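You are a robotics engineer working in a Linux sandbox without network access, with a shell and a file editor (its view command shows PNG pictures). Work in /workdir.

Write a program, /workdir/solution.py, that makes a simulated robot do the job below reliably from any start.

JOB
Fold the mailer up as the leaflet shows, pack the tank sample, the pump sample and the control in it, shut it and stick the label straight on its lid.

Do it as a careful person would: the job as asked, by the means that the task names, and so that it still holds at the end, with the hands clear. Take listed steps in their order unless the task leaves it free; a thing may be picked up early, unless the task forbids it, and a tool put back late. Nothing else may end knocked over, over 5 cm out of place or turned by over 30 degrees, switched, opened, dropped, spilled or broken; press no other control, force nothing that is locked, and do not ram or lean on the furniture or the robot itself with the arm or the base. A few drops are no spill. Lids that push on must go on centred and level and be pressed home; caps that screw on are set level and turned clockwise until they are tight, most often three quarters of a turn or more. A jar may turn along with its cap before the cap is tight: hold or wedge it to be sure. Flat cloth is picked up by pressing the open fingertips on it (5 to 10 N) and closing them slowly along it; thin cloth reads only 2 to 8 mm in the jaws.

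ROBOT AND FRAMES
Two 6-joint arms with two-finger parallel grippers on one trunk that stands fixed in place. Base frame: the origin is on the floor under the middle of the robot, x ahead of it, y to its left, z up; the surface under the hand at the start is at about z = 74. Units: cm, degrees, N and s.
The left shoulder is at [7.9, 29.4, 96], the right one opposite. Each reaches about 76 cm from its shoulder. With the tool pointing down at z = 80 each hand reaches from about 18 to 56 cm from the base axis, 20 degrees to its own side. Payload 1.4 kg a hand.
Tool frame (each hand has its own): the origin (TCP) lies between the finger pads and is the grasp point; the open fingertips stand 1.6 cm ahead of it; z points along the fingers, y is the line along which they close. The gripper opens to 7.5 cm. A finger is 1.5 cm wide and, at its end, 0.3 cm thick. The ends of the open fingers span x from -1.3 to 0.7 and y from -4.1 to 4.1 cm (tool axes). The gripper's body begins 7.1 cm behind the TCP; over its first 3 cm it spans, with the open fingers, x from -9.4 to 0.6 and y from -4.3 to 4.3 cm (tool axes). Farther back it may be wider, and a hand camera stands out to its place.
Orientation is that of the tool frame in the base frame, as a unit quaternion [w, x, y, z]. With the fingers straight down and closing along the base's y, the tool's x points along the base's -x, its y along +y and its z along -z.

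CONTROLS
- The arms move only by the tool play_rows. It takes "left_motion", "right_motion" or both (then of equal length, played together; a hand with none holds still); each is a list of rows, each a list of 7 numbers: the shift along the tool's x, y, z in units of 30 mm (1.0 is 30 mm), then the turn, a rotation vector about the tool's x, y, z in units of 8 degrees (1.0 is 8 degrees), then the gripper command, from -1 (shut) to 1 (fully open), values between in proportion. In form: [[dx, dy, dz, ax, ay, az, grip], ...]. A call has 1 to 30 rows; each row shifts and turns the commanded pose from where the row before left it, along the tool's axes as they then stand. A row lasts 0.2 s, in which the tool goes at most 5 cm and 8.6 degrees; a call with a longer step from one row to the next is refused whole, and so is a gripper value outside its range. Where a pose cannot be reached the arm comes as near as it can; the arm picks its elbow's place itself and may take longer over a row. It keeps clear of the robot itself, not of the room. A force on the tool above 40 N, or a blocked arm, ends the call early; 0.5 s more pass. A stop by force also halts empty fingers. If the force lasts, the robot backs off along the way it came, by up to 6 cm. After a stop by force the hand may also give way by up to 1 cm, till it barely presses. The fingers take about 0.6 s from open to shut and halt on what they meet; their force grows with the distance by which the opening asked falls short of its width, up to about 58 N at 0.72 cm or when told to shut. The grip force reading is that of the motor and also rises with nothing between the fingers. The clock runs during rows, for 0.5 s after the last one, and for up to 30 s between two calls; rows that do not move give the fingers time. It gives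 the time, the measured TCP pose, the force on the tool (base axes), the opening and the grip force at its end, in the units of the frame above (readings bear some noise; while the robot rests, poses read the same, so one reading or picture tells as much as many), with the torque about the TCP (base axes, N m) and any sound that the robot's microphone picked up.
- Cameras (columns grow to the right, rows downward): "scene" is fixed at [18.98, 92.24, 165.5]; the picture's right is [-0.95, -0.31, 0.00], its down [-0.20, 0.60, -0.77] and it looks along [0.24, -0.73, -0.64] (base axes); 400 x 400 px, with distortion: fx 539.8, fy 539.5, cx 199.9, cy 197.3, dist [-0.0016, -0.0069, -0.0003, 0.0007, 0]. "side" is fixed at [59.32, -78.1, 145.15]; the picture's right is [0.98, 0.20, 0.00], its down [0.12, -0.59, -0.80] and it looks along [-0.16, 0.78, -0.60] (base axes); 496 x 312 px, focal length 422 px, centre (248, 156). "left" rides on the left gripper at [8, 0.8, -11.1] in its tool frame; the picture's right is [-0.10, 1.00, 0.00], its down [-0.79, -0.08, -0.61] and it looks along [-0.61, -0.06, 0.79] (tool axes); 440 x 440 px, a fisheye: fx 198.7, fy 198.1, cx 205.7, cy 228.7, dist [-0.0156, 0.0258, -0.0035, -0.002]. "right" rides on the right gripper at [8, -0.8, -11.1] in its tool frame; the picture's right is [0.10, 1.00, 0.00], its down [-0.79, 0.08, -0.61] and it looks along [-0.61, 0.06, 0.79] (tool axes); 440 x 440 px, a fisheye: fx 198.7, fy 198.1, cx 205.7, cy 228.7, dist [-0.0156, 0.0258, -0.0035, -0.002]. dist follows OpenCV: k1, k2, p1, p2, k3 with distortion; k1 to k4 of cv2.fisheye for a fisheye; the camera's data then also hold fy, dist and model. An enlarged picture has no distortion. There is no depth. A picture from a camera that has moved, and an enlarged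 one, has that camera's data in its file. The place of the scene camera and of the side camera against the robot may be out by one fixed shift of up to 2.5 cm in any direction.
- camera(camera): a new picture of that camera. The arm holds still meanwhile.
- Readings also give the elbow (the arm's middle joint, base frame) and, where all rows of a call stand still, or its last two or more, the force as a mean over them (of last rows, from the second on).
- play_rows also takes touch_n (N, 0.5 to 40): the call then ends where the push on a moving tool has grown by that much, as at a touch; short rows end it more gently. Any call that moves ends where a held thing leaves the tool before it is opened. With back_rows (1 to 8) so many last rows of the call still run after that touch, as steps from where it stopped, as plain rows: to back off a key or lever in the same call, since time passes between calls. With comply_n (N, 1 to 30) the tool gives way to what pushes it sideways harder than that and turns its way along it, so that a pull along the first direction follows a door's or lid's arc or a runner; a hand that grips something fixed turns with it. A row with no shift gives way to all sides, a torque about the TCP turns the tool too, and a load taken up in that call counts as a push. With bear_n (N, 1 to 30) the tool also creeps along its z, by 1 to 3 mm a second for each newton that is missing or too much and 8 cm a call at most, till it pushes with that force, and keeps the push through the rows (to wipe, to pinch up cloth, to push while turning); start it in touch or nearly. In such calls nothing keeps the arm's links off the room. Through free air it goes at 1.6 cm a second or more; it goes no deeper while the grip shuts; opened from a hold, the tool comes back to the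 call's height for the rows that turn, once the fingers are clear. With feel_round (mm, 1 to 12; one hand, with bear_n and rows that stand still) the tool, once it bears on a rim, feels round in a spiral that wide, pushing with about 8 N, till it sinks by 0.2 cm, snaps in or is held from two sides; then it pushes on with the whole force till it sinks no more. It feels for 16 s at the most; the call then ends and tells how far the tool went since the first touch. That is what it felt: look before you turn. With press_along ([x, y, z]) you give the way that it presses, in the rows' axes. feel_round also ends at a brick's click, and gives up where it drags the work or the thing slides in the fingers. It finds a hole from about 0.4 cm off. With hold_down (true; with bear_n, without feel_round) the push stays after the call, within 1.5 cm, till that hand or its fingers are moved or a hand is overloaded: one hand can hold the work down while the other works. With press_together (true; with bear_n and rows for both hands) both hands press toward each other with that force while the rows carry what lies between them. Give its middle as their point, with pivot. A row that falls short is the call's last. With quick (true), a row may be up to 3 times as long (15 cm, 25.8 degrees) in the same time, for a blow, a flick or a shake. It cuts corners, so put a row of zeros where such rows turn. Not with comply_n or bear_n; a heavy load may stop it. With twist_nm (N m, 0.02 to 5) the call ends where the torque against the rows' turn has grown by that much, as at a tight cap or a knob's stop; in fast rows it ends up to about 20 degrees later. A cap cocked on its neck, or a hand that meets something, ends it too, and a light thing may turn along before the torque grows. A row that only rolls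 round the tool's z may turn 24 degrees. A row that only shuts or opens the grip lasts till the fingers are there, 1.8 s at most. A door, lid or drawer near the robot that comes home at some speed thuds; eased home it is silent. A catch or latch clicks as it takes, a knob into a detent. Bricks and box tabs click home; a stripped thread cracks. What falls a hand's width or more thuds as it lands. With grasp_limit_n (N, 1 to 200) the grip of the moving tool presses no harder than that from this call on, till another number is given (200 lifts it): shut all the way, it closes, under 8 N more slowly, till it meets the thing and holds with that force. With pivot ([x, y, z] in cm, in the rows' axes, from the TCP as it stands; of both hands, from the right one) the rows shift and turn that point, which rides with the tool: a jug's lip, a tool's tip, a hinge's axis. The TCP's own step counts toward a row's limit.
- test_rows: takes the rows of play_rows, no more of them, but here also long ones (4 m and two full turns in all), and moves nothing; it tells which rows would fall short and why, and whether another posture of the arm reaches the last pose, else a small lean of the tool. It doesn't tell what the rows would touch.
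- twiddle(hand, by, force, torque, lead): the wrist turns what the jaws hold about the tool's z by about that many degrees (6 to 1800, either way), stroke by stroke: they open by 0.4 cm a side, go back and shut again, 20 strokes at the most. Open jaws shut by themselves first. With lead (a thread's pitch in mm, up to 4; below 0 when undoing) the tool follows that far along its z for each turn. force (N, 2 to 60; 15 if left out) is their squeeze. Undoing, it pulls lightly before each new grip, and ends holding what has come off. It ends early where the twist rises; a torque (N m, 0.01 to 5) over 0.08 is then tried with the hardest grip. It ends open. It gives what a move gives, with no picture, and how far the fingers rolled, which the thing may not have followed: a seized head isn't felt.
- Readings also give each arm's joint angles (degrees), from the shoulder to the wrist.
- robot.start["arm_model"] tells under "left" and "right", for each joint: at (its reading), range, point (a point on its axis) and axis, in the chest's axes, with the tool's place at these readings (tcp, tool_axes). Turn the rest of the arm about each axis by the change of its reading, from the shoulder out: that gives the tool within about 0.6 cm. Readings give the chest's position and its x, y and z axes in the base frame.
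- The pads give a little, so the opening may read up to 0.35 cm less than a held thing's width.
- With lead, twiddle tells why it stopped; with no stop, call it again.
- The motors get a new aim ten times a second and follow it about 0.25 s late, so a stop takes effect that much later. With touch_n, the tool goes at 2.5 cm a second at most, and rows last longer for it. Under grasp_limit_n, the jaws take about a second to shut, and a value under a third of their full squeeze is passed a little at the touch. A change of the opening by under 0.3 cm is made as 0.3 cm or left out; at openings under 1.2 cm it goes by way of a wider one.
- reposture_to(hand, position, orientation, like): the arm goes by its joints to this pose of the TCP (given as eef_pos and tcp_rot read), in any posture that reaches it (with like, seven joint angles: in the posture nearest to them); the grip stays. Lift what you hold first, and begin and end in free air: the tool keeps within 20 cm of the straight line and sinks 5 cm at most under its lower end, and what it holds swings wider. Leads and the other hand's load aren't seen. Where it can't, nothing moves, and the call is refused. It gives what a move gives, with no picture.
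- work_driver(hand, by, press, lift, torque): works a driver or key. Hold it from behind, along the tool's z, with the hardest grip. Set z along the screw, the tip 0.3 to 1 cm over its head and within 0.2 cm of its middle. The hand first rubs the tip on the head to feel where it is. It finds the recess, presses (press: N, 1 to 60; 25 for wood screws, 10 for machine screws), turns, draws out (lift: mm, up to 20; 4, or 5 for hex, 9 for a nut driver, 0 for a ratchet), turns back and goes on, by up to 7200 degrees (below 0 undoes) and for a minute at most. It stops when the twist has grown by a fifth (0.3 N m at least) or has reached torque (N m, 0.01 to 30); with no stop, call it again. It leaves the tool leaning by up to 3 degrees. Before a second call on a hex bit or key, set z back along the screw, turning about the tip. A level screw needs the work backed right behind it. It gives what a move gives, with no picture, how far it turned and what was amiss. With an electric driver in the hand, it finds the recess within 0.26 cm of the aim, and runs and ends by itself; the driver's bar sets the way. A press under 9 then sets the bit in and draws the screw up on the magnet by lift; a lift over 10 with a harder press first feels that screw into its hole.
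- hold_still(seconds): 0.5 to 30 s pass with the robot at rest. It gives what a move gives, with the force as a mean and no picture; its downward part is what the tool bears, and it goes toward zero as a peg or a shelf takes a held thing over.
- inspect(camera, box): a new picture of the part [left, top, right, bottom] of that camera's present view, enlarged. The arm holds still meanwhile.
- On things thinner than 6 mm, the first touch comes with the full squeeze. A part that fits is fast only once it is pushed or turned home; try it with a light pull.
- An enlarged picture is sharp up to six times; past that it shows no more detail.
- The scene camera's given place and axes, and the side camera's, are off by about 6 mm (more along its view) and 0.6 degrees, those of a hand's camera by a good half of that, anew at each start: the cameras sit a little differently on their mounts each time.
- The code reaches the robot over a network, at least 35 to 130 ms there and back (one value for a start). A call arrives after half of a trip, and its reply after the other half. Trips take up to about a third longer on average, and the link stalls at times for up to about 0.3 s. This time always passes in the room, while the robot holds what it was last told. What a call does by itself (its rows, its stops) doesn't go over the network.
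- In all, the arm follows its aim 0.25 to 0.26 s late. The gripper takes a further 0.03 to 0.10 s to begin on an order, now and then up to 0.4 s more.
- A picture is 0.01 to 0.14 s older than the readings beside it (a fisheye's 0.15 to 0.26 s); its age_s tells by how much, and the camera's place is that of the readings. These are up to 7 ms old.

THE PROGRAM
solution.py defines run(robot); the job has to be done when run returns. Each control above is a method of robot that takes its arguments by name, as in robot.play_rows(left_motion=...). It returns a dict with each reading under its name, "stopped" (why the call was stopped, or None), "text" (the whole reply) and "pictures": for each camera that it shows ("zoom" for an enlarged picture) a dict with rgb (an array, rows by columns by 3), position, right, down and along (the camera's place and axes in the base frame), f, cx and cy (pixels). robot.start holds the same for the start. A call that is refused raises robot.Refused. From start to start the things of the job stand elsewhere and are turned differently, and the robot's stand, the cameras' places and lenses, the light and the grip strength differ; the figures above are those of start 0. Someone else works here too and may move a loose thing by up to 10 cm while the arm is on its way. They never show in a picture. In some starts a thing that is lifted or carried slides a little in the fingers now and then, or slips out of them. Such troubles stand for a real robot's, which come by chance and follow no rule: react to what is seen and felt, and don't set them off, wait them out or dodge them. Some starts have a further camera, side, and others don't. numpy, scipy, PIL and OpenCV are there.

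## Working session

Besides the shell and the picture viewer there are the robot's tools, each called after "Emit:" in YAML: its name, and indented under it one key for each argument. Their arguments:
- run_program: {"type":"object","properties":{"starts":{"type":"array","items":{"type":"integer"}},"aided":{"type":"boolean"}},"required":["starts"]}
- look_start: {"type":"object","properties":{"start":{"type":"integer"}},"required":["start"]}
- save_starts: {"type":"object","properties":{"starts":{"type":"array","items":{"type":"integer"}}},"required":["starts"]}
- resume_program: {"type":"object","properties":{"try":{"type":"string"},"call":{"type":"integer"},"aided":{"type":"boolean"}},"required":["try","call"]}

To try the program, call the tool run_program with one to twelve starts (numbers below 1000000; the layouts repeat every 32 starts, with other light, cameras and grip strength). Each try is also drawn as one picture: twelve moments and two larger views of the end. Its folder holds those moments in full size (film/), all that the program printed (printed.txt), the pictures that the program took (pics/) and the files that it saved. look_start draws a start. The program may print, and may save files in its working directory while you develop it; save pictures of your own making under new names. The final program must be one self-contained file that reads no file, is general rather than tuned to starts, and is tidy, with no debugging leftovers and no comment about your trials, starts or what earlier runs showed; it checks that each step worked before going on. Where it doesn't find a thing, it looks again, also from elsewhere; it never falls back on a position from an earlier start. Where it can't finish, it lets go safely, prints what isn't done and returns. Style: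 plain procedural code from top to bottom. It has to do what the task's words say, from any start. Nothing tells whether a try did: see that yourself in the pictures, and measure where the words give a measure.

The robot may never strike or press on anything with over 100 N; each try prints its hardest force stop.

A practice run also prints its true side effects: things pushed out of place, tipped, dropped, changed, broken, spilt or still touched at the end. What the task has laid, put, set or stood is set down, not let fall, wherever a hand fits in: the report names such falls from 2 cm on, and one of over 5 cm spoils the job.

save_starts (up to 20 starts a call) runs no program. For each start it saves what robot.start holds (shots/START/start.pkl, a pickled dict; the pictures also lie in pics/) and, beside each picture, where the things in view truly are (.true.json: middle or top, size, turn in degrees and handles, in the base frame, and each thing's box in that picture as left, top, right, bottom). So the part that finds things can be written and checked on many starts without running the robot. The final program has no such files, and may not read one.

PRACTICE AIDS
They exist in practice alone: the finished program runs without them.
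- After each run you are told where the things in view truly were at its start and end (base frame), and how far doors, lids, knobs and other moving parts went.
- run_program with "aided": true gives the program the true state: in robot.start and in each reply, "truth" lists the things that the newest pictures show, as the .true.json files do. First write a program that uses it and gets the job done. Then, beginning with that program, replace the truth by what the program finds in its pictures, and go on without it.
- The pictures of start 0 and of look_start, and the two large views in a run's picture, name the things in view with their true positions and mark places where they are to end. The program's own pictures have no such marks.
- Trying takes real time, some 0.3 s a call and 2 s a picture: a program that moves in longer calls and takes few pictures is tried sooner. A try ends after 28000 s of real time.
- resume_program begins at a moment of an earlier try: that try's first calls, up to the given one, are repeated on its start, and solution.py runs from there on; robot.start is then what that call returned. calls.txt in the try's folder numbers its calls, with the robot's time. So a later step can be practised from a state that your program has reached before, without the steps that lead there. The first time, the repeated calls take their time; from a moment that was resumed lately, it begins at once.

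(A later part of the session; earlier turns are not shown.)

```bash
cd /workdir; cat src/c_survey.py src/d_mailer.py src/d_room.py
```

```text
# ---------------------------------------------------------------- finding the blank

def blue_score(rgb):
    """1 where a picture shows blue card, -1 where it shows something else, 0 where it is too dark to tell."""
    f = cv2.GaussianBlur(rgb.astype(np.float32), (0, 0), 0.8)
    tint = (f[..., 2] - f[..., 0]) / (f[..., 2] + f[..., 0] + 20)
    score = np.clip((tint - 0.13) / 0.06, -1, 1)
    return np.where((score < 0) & (f.max(2) < 55), 0, score).astype(np.float32)


def table_map(view, image, z=TABLE):
    """An image of a view laid onto a level plane: rows along x from 0, columns along y from -60, 0.5 cm apart."""
    x, y = np.mgrid[0:100:0.5, -60:70:0.5]
    points = np.column_stack([x.ravel(), y.ravel(), np.full(x.size, z)])
    u = project(view, points)
    seen = in_picture(view, u) & ((points - view['p']) @ view['R'][:, 2] > 0)
    return (sample(image, u) * seen).reshape(x.shape).astype(np.float32)


def search_blank(views, yaws):
    """The pose at which the blank's shape fits the blue in the views best, and the share of it that they show."""
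    blue = np.clip(sum(table_map(view, blue_score(view['rgb'])) for view in views), -1, 1)
    half = np.array([p for run_ in OUTLINE for p in run_])
    outline = np.vstack([half, half[::-1] * (-1, 1)])
    best = (-np.inf, None)
    for yaw in yaws:
        shape = np.zeros((121, 121), np.float32)
        cv2.fillPoly(shape, [np.int32(np.round((outline @ spin(UP, yaw)[:2, :2].T * 2 + 60)[:, ::-1]))], 1)
        scores = cv2.filter2D(blue, -1, 2 * shape - cv2.dilate(shape, np.ones((9, 9))), borderType=cv2.BORDER_CONSTANT)
        i, j = np.unravel_index(np.argmax(scores), scores.shape)
        if scores[i, j] / shape.sum() > best[0]:
            best = scores[i, j] / shape.sum(), vec(i / 2, j / 2 - 60, wrap(yaw))
    return best[1], best[0]


def aimed_at_blank(view):
    """The view moved over the table till the blank shows where it is taken to lie."""
    seen, _ = search_blank([view], K['pose'][2] + np.arange(-12, 13, 3))
    (a, A), (b, B) = frame_of(seen), frame_of(K['pose'])
    return dict(view, p=b + B @ A.T @ (view['p'] - a), R=B @ A.T @ view['R'])


def within_reach(hand, p, R, room=6):
    """The place nearest to p, toward the hand's shoulder, at which the tool can stand like this."""
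    toward = unit(vec(14, 30 * SIDE[hand], p[2]) - p)
    return next((p + toward * d for d in range(0, 30, 2) if slack(hand, p + toward * d, R) > room), None)


def parking(hand, swing=None):
    """The stop at which a hand waits, with its arm swung out to the side by so many degrees."""
    out, foot = spin(UP, SIDE[hand] * (K['swing'][hand] if swing is None else swing)), vec(8, 29.5 * SIDE[hand], 98)
    return foot + out @ vec(18, 10.5 * SIDE[hand], 0), out @ tool(-UP, (-1, 0.3 * SIDE[hand], 0)), OPEN


def best_swing(hand):
    """The swing at which a waiting arm hides least of the table from the fixed cameras."""
    table = np.mgrid[28:64:4.0, -30:35:4.0, TABLE:TABLE + 7:6.0].reshape(3, -1).T

    def shown(swing):
        arms = arm_balls(hand, posture(hand, *parking(hand, swing)[:2])[0], OPEN, 1)
        return sum(share_shown(dict(aim_of(camera), arms=arms), table) for camera in K['fixed']) - 0.001 * swing

    return max((0, 25, 50, 75), key=shown)


def parked(hand):
    return np.linalg.norm(K['goal'][hand][0] - parking(hand)[0]) < 1


def park(*hands):
    for hand in hands:
        if not parked(hand):
            travel(hand, parking(hand), rest=1)


def way_out(hand):
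    """Stops by which a hand that is high over the table goes to wait."""
    return [parking(hand, swing) for swing in np.linspace(0, K['swing'][hand], 3)]


# Stands of a hand over the blank: the fingers' lean ahead and inward, the camera's azimuth and the height.
STANDS = ((0.1, 0.1, 170, 17), (0.7, 0.1, 180, 13), (0.5, 0.7, 130, 13), (0, 0.9, 90, 13), (0, 0.1, 95, 13), (0.3, 0.4, 215, 13))


def survey(hand, stands):
    """Look at the flat blank from several sides, to learn where the hand truly is."""
    side, views, count = SIDE[hand], [], len(K['sights'])
    follow(hand, way_out(hand)[::-1])
    for ahead, inward, azimuth, height in stands:
        R = tool((ahead, -side * inward, -1), (cos(azimuth), side * sin(azimuth), 0))
        p = within_reach(hand, 0.6 * place(0, 3, 0) + 0.4 * vec(43, 0, TABLE) + vec(-3, 3 * side, height), R)
        if p is None or not move(hand, p, R, OPEN, rest=1):
            continue
        views.append(look(hand))
        if sight_blank(aimed_at_blank(views[-1]), (16, 10, 6, 3, 2)):
            calibrate()
    if len(views) > 3:
        K['tips'][hand] = fingertip_shift(views)
        calibrate()
    follow(hand, way_out(hand), rest=1)
    need(len(K['sights']) - count >= 0.6 * len(stands), f'the {hand} camera does not make out the blank')


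def overview(hand):
    """A hand's view from high over its own side of the table."""
    travel(hand, (vec(38, 25 * SIDE[hand], 96), tool((0.35, 0, -1), (-1, 0, 0)), OPEN), rest=1)
    return look(hand)


def calibrate_on_blank():
    """Find the flat blank, and use it to bring both arms and the fixed cameras into one frame."""
    K.update(sights=[], tips={}, error={hand: ERROR_MEAN.copy() for hand in HANDS}, swing={hand: best_swing(hand) for hand in HANDS})
    for hand in HANDS:
        resume_from_reading(hand)
    play({hand: way_out(hand) for hand in HANDS}, rest=1)
    views = fixed_views()
    K['pose'], share = search_blank(views, np.arange(0, 360, 4))
    if share < 0.7:
        K['pose'], share = search_blank(views + [overview(hand) for hand in HANDS], np.arange(0, 360, 4))
        park(*HANDS)
    need(share > 0.4, 'the blank is not in view')
    for hand, stands in (('left', STANDS[1:]), ('right', STANDS), ('left', STANDS[:1])):
        survey(hand, stands)
    need(max(sight['misfit'] for sight in K['sights']) < 5, 'the blank did not lie still')
    for camera in list(K['fixed']):
        view = look(camera, place(0, 5, 0), 60)
        fitted, _, count = fit_camera_to_blank(aimed_at_blank(view), K['pose'], (10, 6, 3, 2), 0.03)
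        K['fixed'][camera] = np.r_[fitted['p'] - view['p'], rotvec(fitted['R'] @ view['R'].T)]
        if count < 50:
            del K['fixed'][camera]


# ---------------------------------------------------------------- the mailer's panels

def both_sides(half):
    return half + [(-x, y) for x, y in half[::-1]]


# Each panel on the flat blank: what it hangs on, a point of its crease, the way outward from it, and its outline.
PANELS = {'base': (None, (0, 0), (0, 0), both_sides([(8.79, -5.15), (8.79, 5.15)])),
          'front': ('base', (0, -5.15), (0, -1), both_sides([(8.5, -10.87), (8.5, -5.15)])),
          'back': ('base', (0, 5.15), (0, 1), both_sides([(8.5, 5.15), (8.5, 10.95)])),
          'lid': ('back', (0, 10.95), (0, 1), both_sides([(7.7, 10.95), (7.7, 20.9)])),
          'tuck': ('lid', (0, 20.9), (0, 1), both_sides([(7.27, 20.9), (7.27, 23.7), (7.1, 24.55), (6.62, 25.28),
                                                         (5.9, 25.76), (5.07, 25.93)]))}
for side_name, s_ in (('right', 1), ('left', -1)):
    for name_, parent_, hinge_, outline_ in (
            ('front ear', 'front', (8.48, -8), [(8.48, -10.7), (10.67, -10.53), (13.2, -9.07), (13.2, -5.78), (8.48, -5.45)]),
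            ('back ear', 'back', (8.48, 8), [(8.48, 5.45), (13.2, 5.78), (13.2, 9.07), (10.67, 10.53), (8.48, 10.7)]),
            ('outer', 'base', (8.79, 0), [(8.79, -5.25), (14.6, -5.25), (14.6, 5.25), (8.79, 5.25)]),
            ('top', side_name + ' outer', (14.6, 0), [(14.6, -4.9), (15.24, -4.85), (15.24, 4.85), (14.6, 4.9)]),
            ('inner', side_name + ' top', (15.24, 0), [(15.24, -4.82), (20.88, -4.53), (20.88, 4.53), (15.24, 4.82)]),
            ('wing', 'lid', (7.64, 16), [(7.64, 11.2), (8.9, 11.45), (9.95, 12.1), (11.0, 13.1), (11.9, 14.25),
                                         (12.6, 15.35), (12.6, 18.41), (7.64, 20.25)])):
        PANELS[side_name + ' ' + name_] = (parent_, (s_ * hinge_[0], hinge_[1]), (s_, 0), [(s_ * x, y) for x, y in outline_][::s_])
ACROSS = {'right': 1, 'left': -1}
SPRING = 20


def panel_frame(name, folds=None, base=None):
    """Origin and axes that take a point of the flat blank (z from the card's middle) to where it is on a panel."""
    parent, hinge, outward, _ = PANELS[name]
    if parent is None:
        origin, axes = frame_of(K['pose']) if base is None else base
        return origin + axes[:, 2] * CARD / 2, axes
    origin, axes = panel_frame(parent, folds, base)
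    angle = folds[name] if folds and name in folds else K['folds'].get(name, 0.0)
    fold, hinge = spin((outward[1], -outward[0], 0), angle), vec(*hinge, 0)
    return origin + axes @ (hinge - fold @ hinge), axes @ fold


def panel_frames(pose, folds):
    """The frames of all panels at once."""
    origin, axes = frame_of(pose)
    frames = {'base': (origin + UP * CARD / 2, axes)}
    for name, (parent, hinge, outward, _) in list(PANELS.items())[1:]:
        (origin, axes), hinge = frames[parent], vec(*hinge, 0)
        fold = turn(vec(outward[1], -outward[0], 0) * np.radians(folds.get(name, 0.0)))
        frames[name] = origin + axes @ (hinge - fold @ hinge), axes @ fold
    return frames


def on_panel(name, x, y, z=0.0, folds=None, base=None):
    origin, axes = panel_frame(name, folds, base)
    return origin + axes @ vec(x, y, z)


def place(x, y, z):
    """A point given in the mailer's frame."""
    origin, axes = frame_of(K['pose'])
    return origin + axes @ vec(x, y, z)


def way(x, y, z):
    """A direction given in the mailer's frame."""
    return frame_of(K['pose'])[1] @ vec(x, y, z)


def tip_at(point, R, opening=SHUT, finger=0, depth=1.6):
    """The stop at which a fingertip (finger 1 or -1 by its side along the tool's y, 0 for the middle) is at a point."""
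    return point - R @ vec(0, finger * opening / 2, depth), R, opening


# ---------------------------------------------------------------- room to move

# A finger and the rest of the hand as balls (x, y, z, radius) in the tool frame.
FINGER_BALLS = np.array([(0, 0.1, 1.0, 0.7), (-0.5, 0.2, -0.2, 1.1), (-1.1, 0.3, -1.6, 1.7), (-0.6, 0.8, -3.6, 1.5),
                         (-3.2, 0.3, -3.7, 1.7), (-0.7, 1.3, -5.7, 1.7), (-3.5, 0.7, -5.9, 1.7), (-6, 0.4, -6, 1.5)])
HAND_BALLS = np.array([(x, y, -8.6, 2.2) for x in (-7.6, -4.4, -1.2) for y in (-2.8, 0, 2.8)]
                      + [(-4.4, 0, z, 3.5) for z in (-12.5, -15.5, -18.5)] + [(2, 0, -13.3, 1.3), (5, 0, -12.3, 1.3), (8, 0, -11.3, 2.2)])
TRUNK = (vec(0, 0, TABLE), np.eye(3), vec(-20, -70, -20), vec(17, 70, 10))
PANEL_GRIDS = {name: np.array([(x, y, 0) for x in np.linspace(low[0], high[0], int((high[0] - low[0]) / 3.5) + 2)
                               for y in np.linspace(low[1], high[1], int((high[1] - low[1]) / 3.5) + 2)])
               for name, panel in PANELS.items() for low, high in [(np.min(panel[3], 0), np.max(panel[3], 0))]}
JAR_RADIUS, JAR_HEIGHT, FEEDER_HEIGHT = 1.8, 3.4, 7.5


def hand_balls(p, R, opening):
    finger = FINGER_BALLS + (0, opening / 2, 0, 0)
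    balls = np.vstack([finger, finger * (1, -1, 1, 1), HAND_BALLS])
    return np.column_stack([p + balls[:, :3] @ R.T, balls[:, 3]])


def arm_balls(hand, q, opening, first=2):
    """The hand and the arm's links from a joint on, as balls."""
    a, A, points, _ = forward(hand, q)
    links = np.vstack([np.linspace(points[j], points[j + 1], 7 if j < 3 else 3) for j in range(first, 5)])
    return np.vstack([hand_balls(*true_pose(hand, a, A, q), opening), np.column_stack([links, np.full(len(links), 4.3)])])


def jar_block(spot):
    return vec(*spot[:2], TABLE), np.eye(3), vec(-JAR_RADIUS, -JAR_RADIUS, 0), vec(JAR_RADIUS, JAR_RADIUS, JAR_HEIGHT)


def feeder_block():
    return (*frame_of(K['label']), vec(-6, -4, 0), vec(6, 10.3, FEEDER_HEIGHT))


def standing_things():
    """The feeder and the jars that stand on the table, as blocks: origin, axes, lowest and highest corner."""
    return [jar_block(spot) for spot in K['jars'].values()] + ([] if K['label'] is None else [feeder_block()])


def mailer_blocks():
    return [(*frame, vec(*np.min(PANELS[name][3], 0), -0.2), vec(*np.max(PANELS[name][3], 0), 0.2))
            for name, frame in panel_frames(K['pose'], K['folds']).items()]


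def mailer_balls(base=None, folds=None):
    """The mailer as small balls."""
    points = np.vstack([origin + PANEL_GRIDS[name] @ axes.T for name in PANELS for origin, axes in [panel_frame(name, folds, base)]])
    return np.column_stack([points, np.full(len(points), 0.2)])


def moved(balls, pose):
    """Balls that were laid out with the mailer at the origin, for the mailer at a pose."""
    return np.column_stack([balls[:, :3] @ spin(UP, pose[2]).T + (pose[0], pose[1], 0), balls[:, 3]])


def gap(balls, blocks):
    """The least distance from balls to blocks."""
    origin, axes, low, high = (np.array(part) for part in zip(*blocks))
    local = np.einsum('bnk,bkj->bnj', balls[None, :, :3] - origin[:, None], axes)
    beyond = np.maximum(np.maximum(low[:, None] - local, local - high[:, None]), 0)
    return (np.linalg.norm(beyond, axis=2) - balls[:, 3]).min()


def gap_between(balls, others):
    return (np.linalg.norm(balls[:, None, :3] - others[None, :, :3], axis=2) - balls[:, 3:] - others[:, 3]).min()


def travel(hand, stop, *further, hanging=0.0, **options):
    """Take a hand to a stop round whatever is in the way, and on through further stops. Something may hang from its tips."""
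    fell_behind(hand)
    blocks = standing_things() + mailer_blocks() + [TRUNK]
    other = arm_balls(OTHER[hand], reading(OTHER[hand])[2], width(OTHER[hand]))
    opening = K['opening'][hand]
    wide = max(opening, stop[2] or 0)

    def room(q):
        balls = arm_balls(hand, q, wide)
        if hanging:
            p, R = true_pose(hand, *forward(hand, q)[:2], q)
            balls = np.vstack([balls, np.r_[p + R[:, 2] * hanging, hanging]])
        return min(gap(balls, blocks), (balls[:, 2] - balls[:, 3]).min() - TABLE, gap_between(balls, other) - 1.5)

    def squeeze(postures):
        """By how much a way through postures comes too near to anything, but for what its ends force on it."""
        steps = np.vstack([np.linspace(a, b, int(np.abs(b - a).max() / 0.07) + 2) for a, b in zip(postures, postures[1:])])
        rooms, along = np.array([room(q) for q in steps]), np.r_[0, np.cumsum(np.abs(np.diff(steps, axis=0)).max(1))]
        wanted = np.minimum(np.minimum(rooms[0] + 5 * along, rooms[-1] + 5 * (along[-1] - along)), 3.0)
        return (wanted - rooms + 3 * np.maximum(np.minimum(wanted, 0.8) - rooms, 0)).max()

    (a, A), (b, B, _) = K['goal'][hand], stop
    leave, enter = ([[]] + [[posture(hand, p + by, R)] for by in (-7 * R[:, 2], 7 * UP, 13 * UP - 4 * R[:, 2], vec(0, 13 * SIDE[hand], 3))]
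                    for p, R in ((a, A), (b, B)))
    ways = sorted((first + last for first in leave for last in enter), key=len)
    ways += [first + [posture(hand, *parking(hand, 0)[:2])] + last for first in leave for last in enter]
    start, (end, miss), best = K['command'][hand][2], posture(hand, b, B), (np.inf, None)
    need(miss < 1.5, f'the {hand} hand cannot reach where it has to go')
    for vias in ways:
        if best[0] > 0.4 and all(miss < 0.5 for _, miss in vias):
            postures = [start] + [q for q, _ in vias] + [end]
            best = min(best, (squeeze(postures), postures), key=lambda way_: way_[0])
    if best[0] > 1.0:
        print('   squeeze', hand, round(best[0], 1))
    steps = [q for a, b in zip(best[1], best[1][1:]) for q in np.linspace(a, b, int(np.abs(b - a).max() / 0.13) + 2)[1:]]
    stops = [(*true_pose(hand, *forward(hand, q)[:2], q), opening if 2 * k < len(steps) else stop[2]) for k, q in enumerate(steps[:-1])]
    follow(hand, stops + [stop, *further], **{'speed': 4, **options})
    if fell_behind(hand):
        follow(hand, [stop, *further][-1:], speed=2, rest=1)
```

```bash
cd /workdir; cat src/d_sight.py src/d_things.py
```

```text
# ---------------------------------------------------------------- seeing the folded mailer

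def rim(outline, spacing):
    """Points along a panel's outline, each with the way along it and the way outward."""
    corners, rows = np.array(outline, float), []
    for a, b in zip(corners, np.roll(corners, -1, 0)):
        d, count = unit(b - a), int(np.linalg.norm(b - a) / spacing) + 1
        out = vec(d[1], -d[0]) * np.sign(vec(d[1], -d[0]) @ (a - corners.mean(0)))
        rows += [[(*(a + (b - a) * k / count), 0), (*d, 0), (*out, 0)] for k in range(count)]
    return np.array(rows)


COARSE_RIMS = {name: rim(panel[3], 2.5)[:, 0] for name, panel in PANELS.items()}
FINE_RIMS = {name: rim(panel[3], 0.5) for name, panel in PANELS.items()}


def face_toward(view, origin, axes):
    """The origin of that face of a panel which a camera sees."""
    return origin + axes[:, 2] * CARD / 2 * np.sign((view['p'] - origin) @ axes[:, 2])


def silhouette(view, frames):
    mask = np.zeros(view['rgb'].shape[:2], np.uint8)
    rims = [face_toward(view, origin, axes) + COARSE_RIMS[name] @ axes.T for name, (origin, axes) in frames.items()]
    pixels = np.int32(np.clip(project(view, np.vstack(rims)), -2000, 2000) * 16)
    for part in np.split(pixels, np.cumsum([len(points) for points in rims])[:-1]):
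        cv2.fillPoly(mask, [part], 1, shift=4)
    return mask


def unhidden(view, blocks=()):
    """The pixels of a view that neither the arms nor the given blocks cover."""
    h, w = view['rgb'].shape[:2]
    mask = in_picture(view, np.mgrid[:w, :h].T.reshape(-1, 2)).reshape(h, w).astype(np.uint8)
    for *centre, radius in view['arms']:
        ray = centre - view['p']
        distance = np.linalg.norm(ray)
        if distance > radius + 2 and ray @ view['R'][:, 2] > 0.1 * distance:
            u, v = unit(cross(ray, view['R'][:, 0] + 0.1)), unit(cross(ray, cross(ray, view['R'][:, 0] + 0.1)))
            ring = [centre + (radius + 0.02 + 0.005 * distance) * (u * cos(a) + v * sin(a)) for a in range(0, 360, 36)]
            cv2.fillPoly(mask, [np.int32(np.clip(project(view, ring), -2000, 2000))], 0)
    for origin, axes, low, high in blocks:
        corners = origin + np.array(np.meshgrid(*zip(low - 0.4, high + 0.4))).reshape(3, -1).T @ axes.T
        if ((corners - view['p']) @ view['R'][:, 2]).min() > 0:
            cv2.fillConvexPoly(mask, cv2.convexHull(np.int32(np.clip(project(view, corners), -2000, 2000))), 0)
    return mask


def tint_of(rgb):
    f = cv2.GaussianBlur(rgb.astype(np.float32), (0, 0), 0.7)
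    return (f[..., 2] - f[..., 0]) / (f[..., 2] + f[..., 0] + 20)


def prepared(view):
    """A view with what the fit needs. Its score is the area (cm2) of a pixel, counted for blue card and against all else."""
    free, tint = unhidden(view, standing_things()), tint_of(view['rgb'])
    near = (cv2.dilate(silhouette(view, panel_frames(K['pose'], K['folds'])), np.ones((61, 61))) > 0) & (free > 0)
    plain = tint[near & (tint < 0.17)]
    limit = np.clip(np.median(plain) if len(plain) else 0, -0.1, 0.08) * 0.55 + 0.16
    size = np.linalg.norm(place(0, 0, 3) - view['p']) / view['f'][0]
    return dict(view, free=free, blue=blueness(view['rgb']), card=np.clip((tint - limit) / 0.07, -1, 1), size=size,
                score=np.clip((tint - limit) / 0.07, -1, 1) * free * np.float32(size ** 2))


def overlap(views, frames):
    return sum(float(view['score'][silhouette(view, frames) > 0].sum()) for view in views)


def edge_marks(view, frames, reach):
    """Points of the panels on the silhouette's edge, where the picture shows that edge, and at how many it could have."""
    mask, marks = silhouette(view, frames), []
    for name, (origin, axes) in frames.items():
        local = FINE_RIMS[name][:, 0] + FINE_RIMS[name][:, 1] * 0.1 + (face_toward(view, origin, axes) - origin) @ axes
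        u, n = picture_normals(view, origin + local @ axes.T, FINE_RIMS[name][:, 1] @ axes.T, FINE_RIMS[name][:, 2] @ axes.T)
        edge = in_picture(view, u) & (sample(mask, u + 1.8 * n) + sample(mask, u + 4 * n) == 0) & (sample(mask, u - 3 * n) > 0)
        if edge.any():
            found, fall, _ = find_steps(view['blue'], u[edge], n[edge], reach)
            good = (fall > 6) & (sample(view['card'], found - 2.5 * n[edge]) > 0.3) & (sample(view['card'], found + 3 * n[edge]) < 0)
            free = sample(view['free'], found + 2 * n[edge]) * sample(view['free'], found - n[edge]) > 0
            marks.append((view, name, local[edge][good & free], found[good & free], n[edge][good & free], free.sum()))
    return marks


def fit_mailer(views, doubts, shift_doubt, others=()):
    """Fit the mailer's pose and the angles of some creases (name: doubt in degrees) to views.

    Other states of its creases are taken up if they fit clearly better.
    Returns whether the views show the blue and the edges that are then to be expected."""
    views, names = [prepared(view) for view in views], list(doubts)
    K['folds'].update(max([{}, *others], key=lambda other: overlap(views, panel_frames(K['pose'], {**K['folds'], **other})) - 4 * bool(other)))
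    guess = np.r_[K['pose'], [K['folds'].get(name, 0.0) for name in names]]
    spread = np.r_[shift_doubt, shift_doubt, 4 * shift_doubt, [doubts[name] for name in names]]

    def frames_at(x):
        return panel_frames(x[:3], {**K['folds'], **dict(zip(names, x[3:]))})

    def worth(x):
        return overlap(views, frames_at(x)) - 0.6 * (((x - guess) / spread) ** 2).sum()

    def misfit(x, marks):
        frames = frames_at(x)
        return np.concatenate([((project(view, frames[name][0] + local @ frames[name][1].T) - found) * n).sum(1) * view['size'] / 0.3
                               for view, name, local, found, n, _ in marks] + [(x - guess) / spread * 0.5])

    x = guess.copy()
    for trials in (np.linspace(-2.5, 2.5, 11), np.linspace(-1, 1, 7), np.linspace(-0.3, 0.3, 5)):
        for step in np.diag(spread):
            x = max((x + k * step for k in trials), key=worth)
    for reach in (0.7, 0.45, 0.3):
        marks = [mark for view in views for mark in edge_marks(view, frames_at(x), float(np.clip(round(reach / view['size']), 2, 9)))]
        fit = least_squares(misfit, x, args=(marks,), loss='cauchy', f_scale=0.6, x_scale=spread, diff_step=None, max_nfev=8)
        x = fit.x
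    K['pose'] = x[:3]
    K['folds'].update(zip(names, x[3:]))
    masks = [silhouette(view, frames_at(x)) > 0 for view in views]
    shown = sum((view['score'][mask] > 0).sum() for view, mask in zip(views, masks))
    blue = shown / max(1, sum(view['free'][mask].sum() for view, mask in zip(views, masks)))
    edges = (np.abs(fit.fun[:-len(x)]) < 1).sum() / max(40, sum(mark[-1] for mark in marks))
    K['quality'] = blue, edges, sum(mark[-1] for mark in marks)
    return blue > 0.75 and edges > 0.55


def peek(hand):
    """Take a free hand to where its camera has the mailer in view."""
    side = SIDE[hand]
    R = tool((0.25, -0.35 * side, -1), (-1, 0.8 * side, 0))
    travel(hand, (within_reach(hand, place(0, 0, 18) + vec(-5, 15 * side, 0), R), R, OPEN), rest=1)


def refit(*free_hands, others=(), **doubts):
    """Look where the mailer is now, and at the creases named (with _ for a space). It may have been moved a good way.

    A free hand goes to look if the cameras show too little of it."""
    doubts = {name.replace('_', ' '): doubt for name, doubt in doubts.items()}
    pose, folds, points = K['pose'], dict(K['folds']), mailer_balls()[:, :3]
    if free_hands and sum(showing(points).values()) < 0.7:
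        peek(free_hands[0])
    views = views_of(points)
    for shift_doubt in (0.8, 4.0, 6.0):
        K['pose'], K['folds'] = pose, dict(folds)
        if shift_doubt > 5:
            for hand in free_hands[:1]:
                peek(hand)
            views = fixed_views() + [look(hand) for hand in HANDS if hand in showing(points)]
            if folds.get('back', 0) < 20:
                K['pose'] = search_blank(views, np.arange(0, 360, 4))[0]
        if views and (others or shift_doubt > 1):
            fit_mailer(views, {}, shift_doubt)
        if views and fit_mailer(views, doubts, 0.8, others):
            return
    K['pose'], K['folds'] = pose, folds
    raise Trouble('the mailer does not look as it should')


# ---------------------------------------------------------------- seeing the jars and the label

JARS = ('tank sample', 'pump sample', 'control')
CAP = JAR_HEIGHT - 0.45
LABEL_HALF = vec(3.0, 4.0)


def cap_colour(rgb, name):
    """How much each pixel has the colour of a jar's cap (yellow, red or green), from 0 to 1."""
    f = cv2.GaussianBlur(rgb.astype(np.float32), (0, 0), 0.7)
    r, g, b = np.moveaxis(f / (f.sum(2, keepdims=True) + 15), 2, 0)
    strength = (np.minimum(g - b, 0.42 - 3 * np.abs(r - g - 0.09)) / 0.25, (r - np.maximum(g, b)) / 0.36, (g - np.maximum(r, b)) / 0.15)
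    return np.clip(strength[JARS.index(name)], 0, 1)


def best_place(views, images, z, shape, near=None, radius=0.0):
    """Where on a level a shape fits the views' images best: the place, and the mean fit in the views that show it."""
    fits, shares = [], []
    for view, image in zip(views, images):
        seen = table_map(view, view['open'], z)
        shares.append(np.clip(cv2.filter2D(seen, -1, np.abs(shape) / np.abs(shape).sum()) * 3 - 1.8, 0, 1))
        fits.append(cv2.filter2D(table_map(view, image, z) * seen, -1, shape) * shares[-1])
    fit = sum(fits) / (np.maximum(sum(shares), 1) + 0.25)
    x, y = np.mgrid[0:100:0.5, -60:70:0.5]
    fit[(x < 15) | (x > 85)] = -1
    if near is not None:
        fit[np.hypot(x - near[0], y - near[1]) > radius] = -1
    k = np.unravel_index(np.argmax(fit), fit.shape)
    return vec(x[k], y[k]), fit[k]


def uncovered(view):
    return view if 'open' in view else dict(view, open=unhidden(view).astype(np.float32))


def find_jar(views, name, near=None, radius=0.0, foot=0.0):
    """Where a jar stands, with its foot so far over the table; None if the views do not show it."""
    views, z = [uncovered(view) for view in views], TABLE + foot + CAP
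    images = [cap_colour(view['rgb'], name) for view in views]
    r = np.hypot(*np.mgrid[-4:4.1:0.5, -4:4.1:0.5])
    disc, ring = r < 1.6, (r > 2.6) & (r < 3.6)
    spot, fit = best_place(views, images, z, np.float32(disc / disc.sum() - 1.3 * ring / ring.sum()), near, radius)
    if fit < 0.42:
        return None
    offsets, middles = np.mgrid[-3.4:3.5:0.1, -3.4:3.5:0.1].reshape(2, -1).T, []
    offsets = offsets[np.linalg.norm(offsets, axis=1) < 3.4]
    for view, image in zip(views, images):
        u = project(view, np.column_stack([spot + offsets, np.full(len(offsets), z)]))
        colour = sample(image, u)
        cap = colour > (np.percentile(colour, 90) + np.percentile(colour, 20)) / 2
        if np.percentile(colour, 90) > 0.5 and 800 < cap.sum() < 2200:
            whole = sample(view['open'], u[cap]).mean()
            middles.append((spot + offsets[cap].mean(0), (whole ** 8 + 0.01) / np.linalg.norm(view['p'] - vec(*spot, z)) ** 3))
    return np.average([m for m, _ in middles], 0, [w for _, w in middles]) if middles else spot


def whiteness(view, size):
    """How white each pixel is, with print filled in; a pixel is so many cm wide."""
    f = cv2.GaussianBlur(view['rgb'].min(2).astype(np.float32), (0, 0), 0.6)
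    return cv2.morphologyEx(f / np.percentile(f, 99.5), cv2.MORPH_CLOSE, np.ones((2 * int(0.35 / size) + 1,) * 2))


def pixel_size(view, point):
    return np.linalg.norm(point - view['p']) / view['f'][0]


def colour_map(view):
    """A view laid onto the table (as of table_map), as logarithms of its colours."""
    return np.log(np.stack([table_map(view, channel) for channel in cv2.split(cv2.GaussianBlur(view['rgb'], (0, 0), 1).astype(np.float32))], 2) + 8)


def table_edge(views):
    """How far ahead the table begins: at the farthest even step in colour that runs right across the views. None if they show none."""
    x = np.arange(0, 100, 0.5)
    seen, stepping = np.full(len(x), 20), np.zeros(len(x))
    for view in views:
        bare = table_map(view, (blue_score(view['rgb']) <= 0) * np.float32(unhidden(view, standing_things()))) > 0.9
        free = cv2.erode(np.uint8(bare), np.ones((9, 3)))[:, 60:190] > 0
        steps = cv2.filter2D(colour_map(view), -1, np.float32([[-1], [-1], [0], [0], [0], [1], [1]]) / 2)[:, 60:190]
        for k in np.flatnonzero((free.sum(1) > 10) & (x > 15) & (x < 44)):
            usual = np.median(steps[k, free[k]], 0)
            seen[k] += free[k].sum()
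            stepping[k] += (steps[k, free[k]] @ usual > 0.18 * np.linalg.norm(usual)).sum() * (np.linalg.norm(usual) > 0.18)
    share = stepping / seen
    K['share'] = share
    clear = share > max(0.45, 0.75 * share.max())
    return x[clear & (x > x[clear].max() - 3)].mean() if clear.any() else None


def search_label(views, near=None, radius=0.0):
    """Poses at which something white lies on something dark like the label on its feeder, the likeliest first."""
    images = [np.clip(whiteness(view, 0.17), 0.25, 1) for view in views]
    grid, found = np.mgrid[-11:11.1:0.5, -11:11.1:0.5].transpose(1, 2, 0), []
    for yaw in range(-170, -9, 10):
        x, y = np.moveaxis(grid @ spin(UP, yaw)[:2, :2], 2, 0)
        white = (np.abs(x) < 2.8) & (np.abs(y) < 3.8)
        dark = (np.abs(x) < 5.4) & (y > -0.8) & (y < 9.3) & ((np.abs(x) > 3.5) | (y > 4.5))
        rim_ = (np.abs(x) < 4.4) & (np.abs(y) < 5.4) & ((np.abs(x) > 3.3) | (np.abs(y) > 4.3))
        shape = white / white.sum() - 0.7 * dark / dark.sum() - 0.5 * rim_ / rim_.sum()
        spot, fit = best_place(views, images, TABLE + FEEDER_HEIGHT, np.float32(shape), near, radius)
        found.append((fit, (*spot, yaw)))
    return [vec(*pose) for fit, pose in sorted(found, reverse=True)[:6] if fit > 0.18]


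def fit_label(views, origin, axes, spread):
    """Fit the label's frame to its edges, within a spread of shifts and turns along its own axes.

    Returns the frame and the share of the unhidden edge that was found."""
    edge = rim([(-3, -4), (3, -4), (3, 4), (-3, 4)], 0.25)
    edge = edge[(np.abs(edge[:, 0, :2]) < LABEL_HALF - 0.3).any(1)]
    views, spread, x = [dict(uncovered(view), white=whiteness(view, pixel_size(view, origin))) for view in views], np.array(spread, float), np.zeros(6)

    def frame_at(x):
        return origin + axes @ x[:3], axes @ turn(np.radians(x[3:]))

    def misfit(x, marks):
        p, A = frame_at(x)
        return np.concatenate([((project(view, p + local @ A.T) - found) * n).sum(1) * size / 0.15
                               for view, local, found, n, size in marks] + [x / spread * 0.5])

    for reach in (1.4, 0.8, 0.45, 0.25):
        (p, A), marks, shown = frame_at(x), [], 0
        for view in views:
            size = pixel_size(view, p)
            u, n = picture_normals(view, p + edge[:, 0] @ A.T, edge[:, 1] @ A.T, edge[:, 2] @ A.T)
            found, fall, before = find_steps(view['white'], u, n, float(max(2, round(reach / size))))
            free = sample(view['open'], u) > 0.5
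            good = free & (fall > 0.07) & (before > 0.45)
            marks.append((view, edge[good, 0], found[good], n[good], size))
            shown += free.sum()
        fit = least_squares(misfit, x, args=(marks,), loss='cauchy', f_scale=max(0.7, reach / 0.4), x_scale=spread)
        x = fit.x
    return *frame_at(x), (np.abs(fit.fun[:-6]) < 1).sum() / max(shown, 40)


def find_label(views, near=None, radius=0.0):
    """The label's pose on its feeder; None if the views do not show it."""
    views = [uncovered(view) for view in views]
    fits = [fit_label(views, origin + FEEDER_HEIGHT * UP, axes, (1, 1, 0.03, 0.1, 0.1, 10))
            for origin, axes in map(frame_of, search_label(views, near, radius))]
    p, A, share = max(fits, key=lambda fit: fit[2], default=(None, None, 0))
    return vec(p[0], p[1], np.degrees(np.arctan2(A[1, 0], A[0, 0]))) if share > 0.5 else None
```

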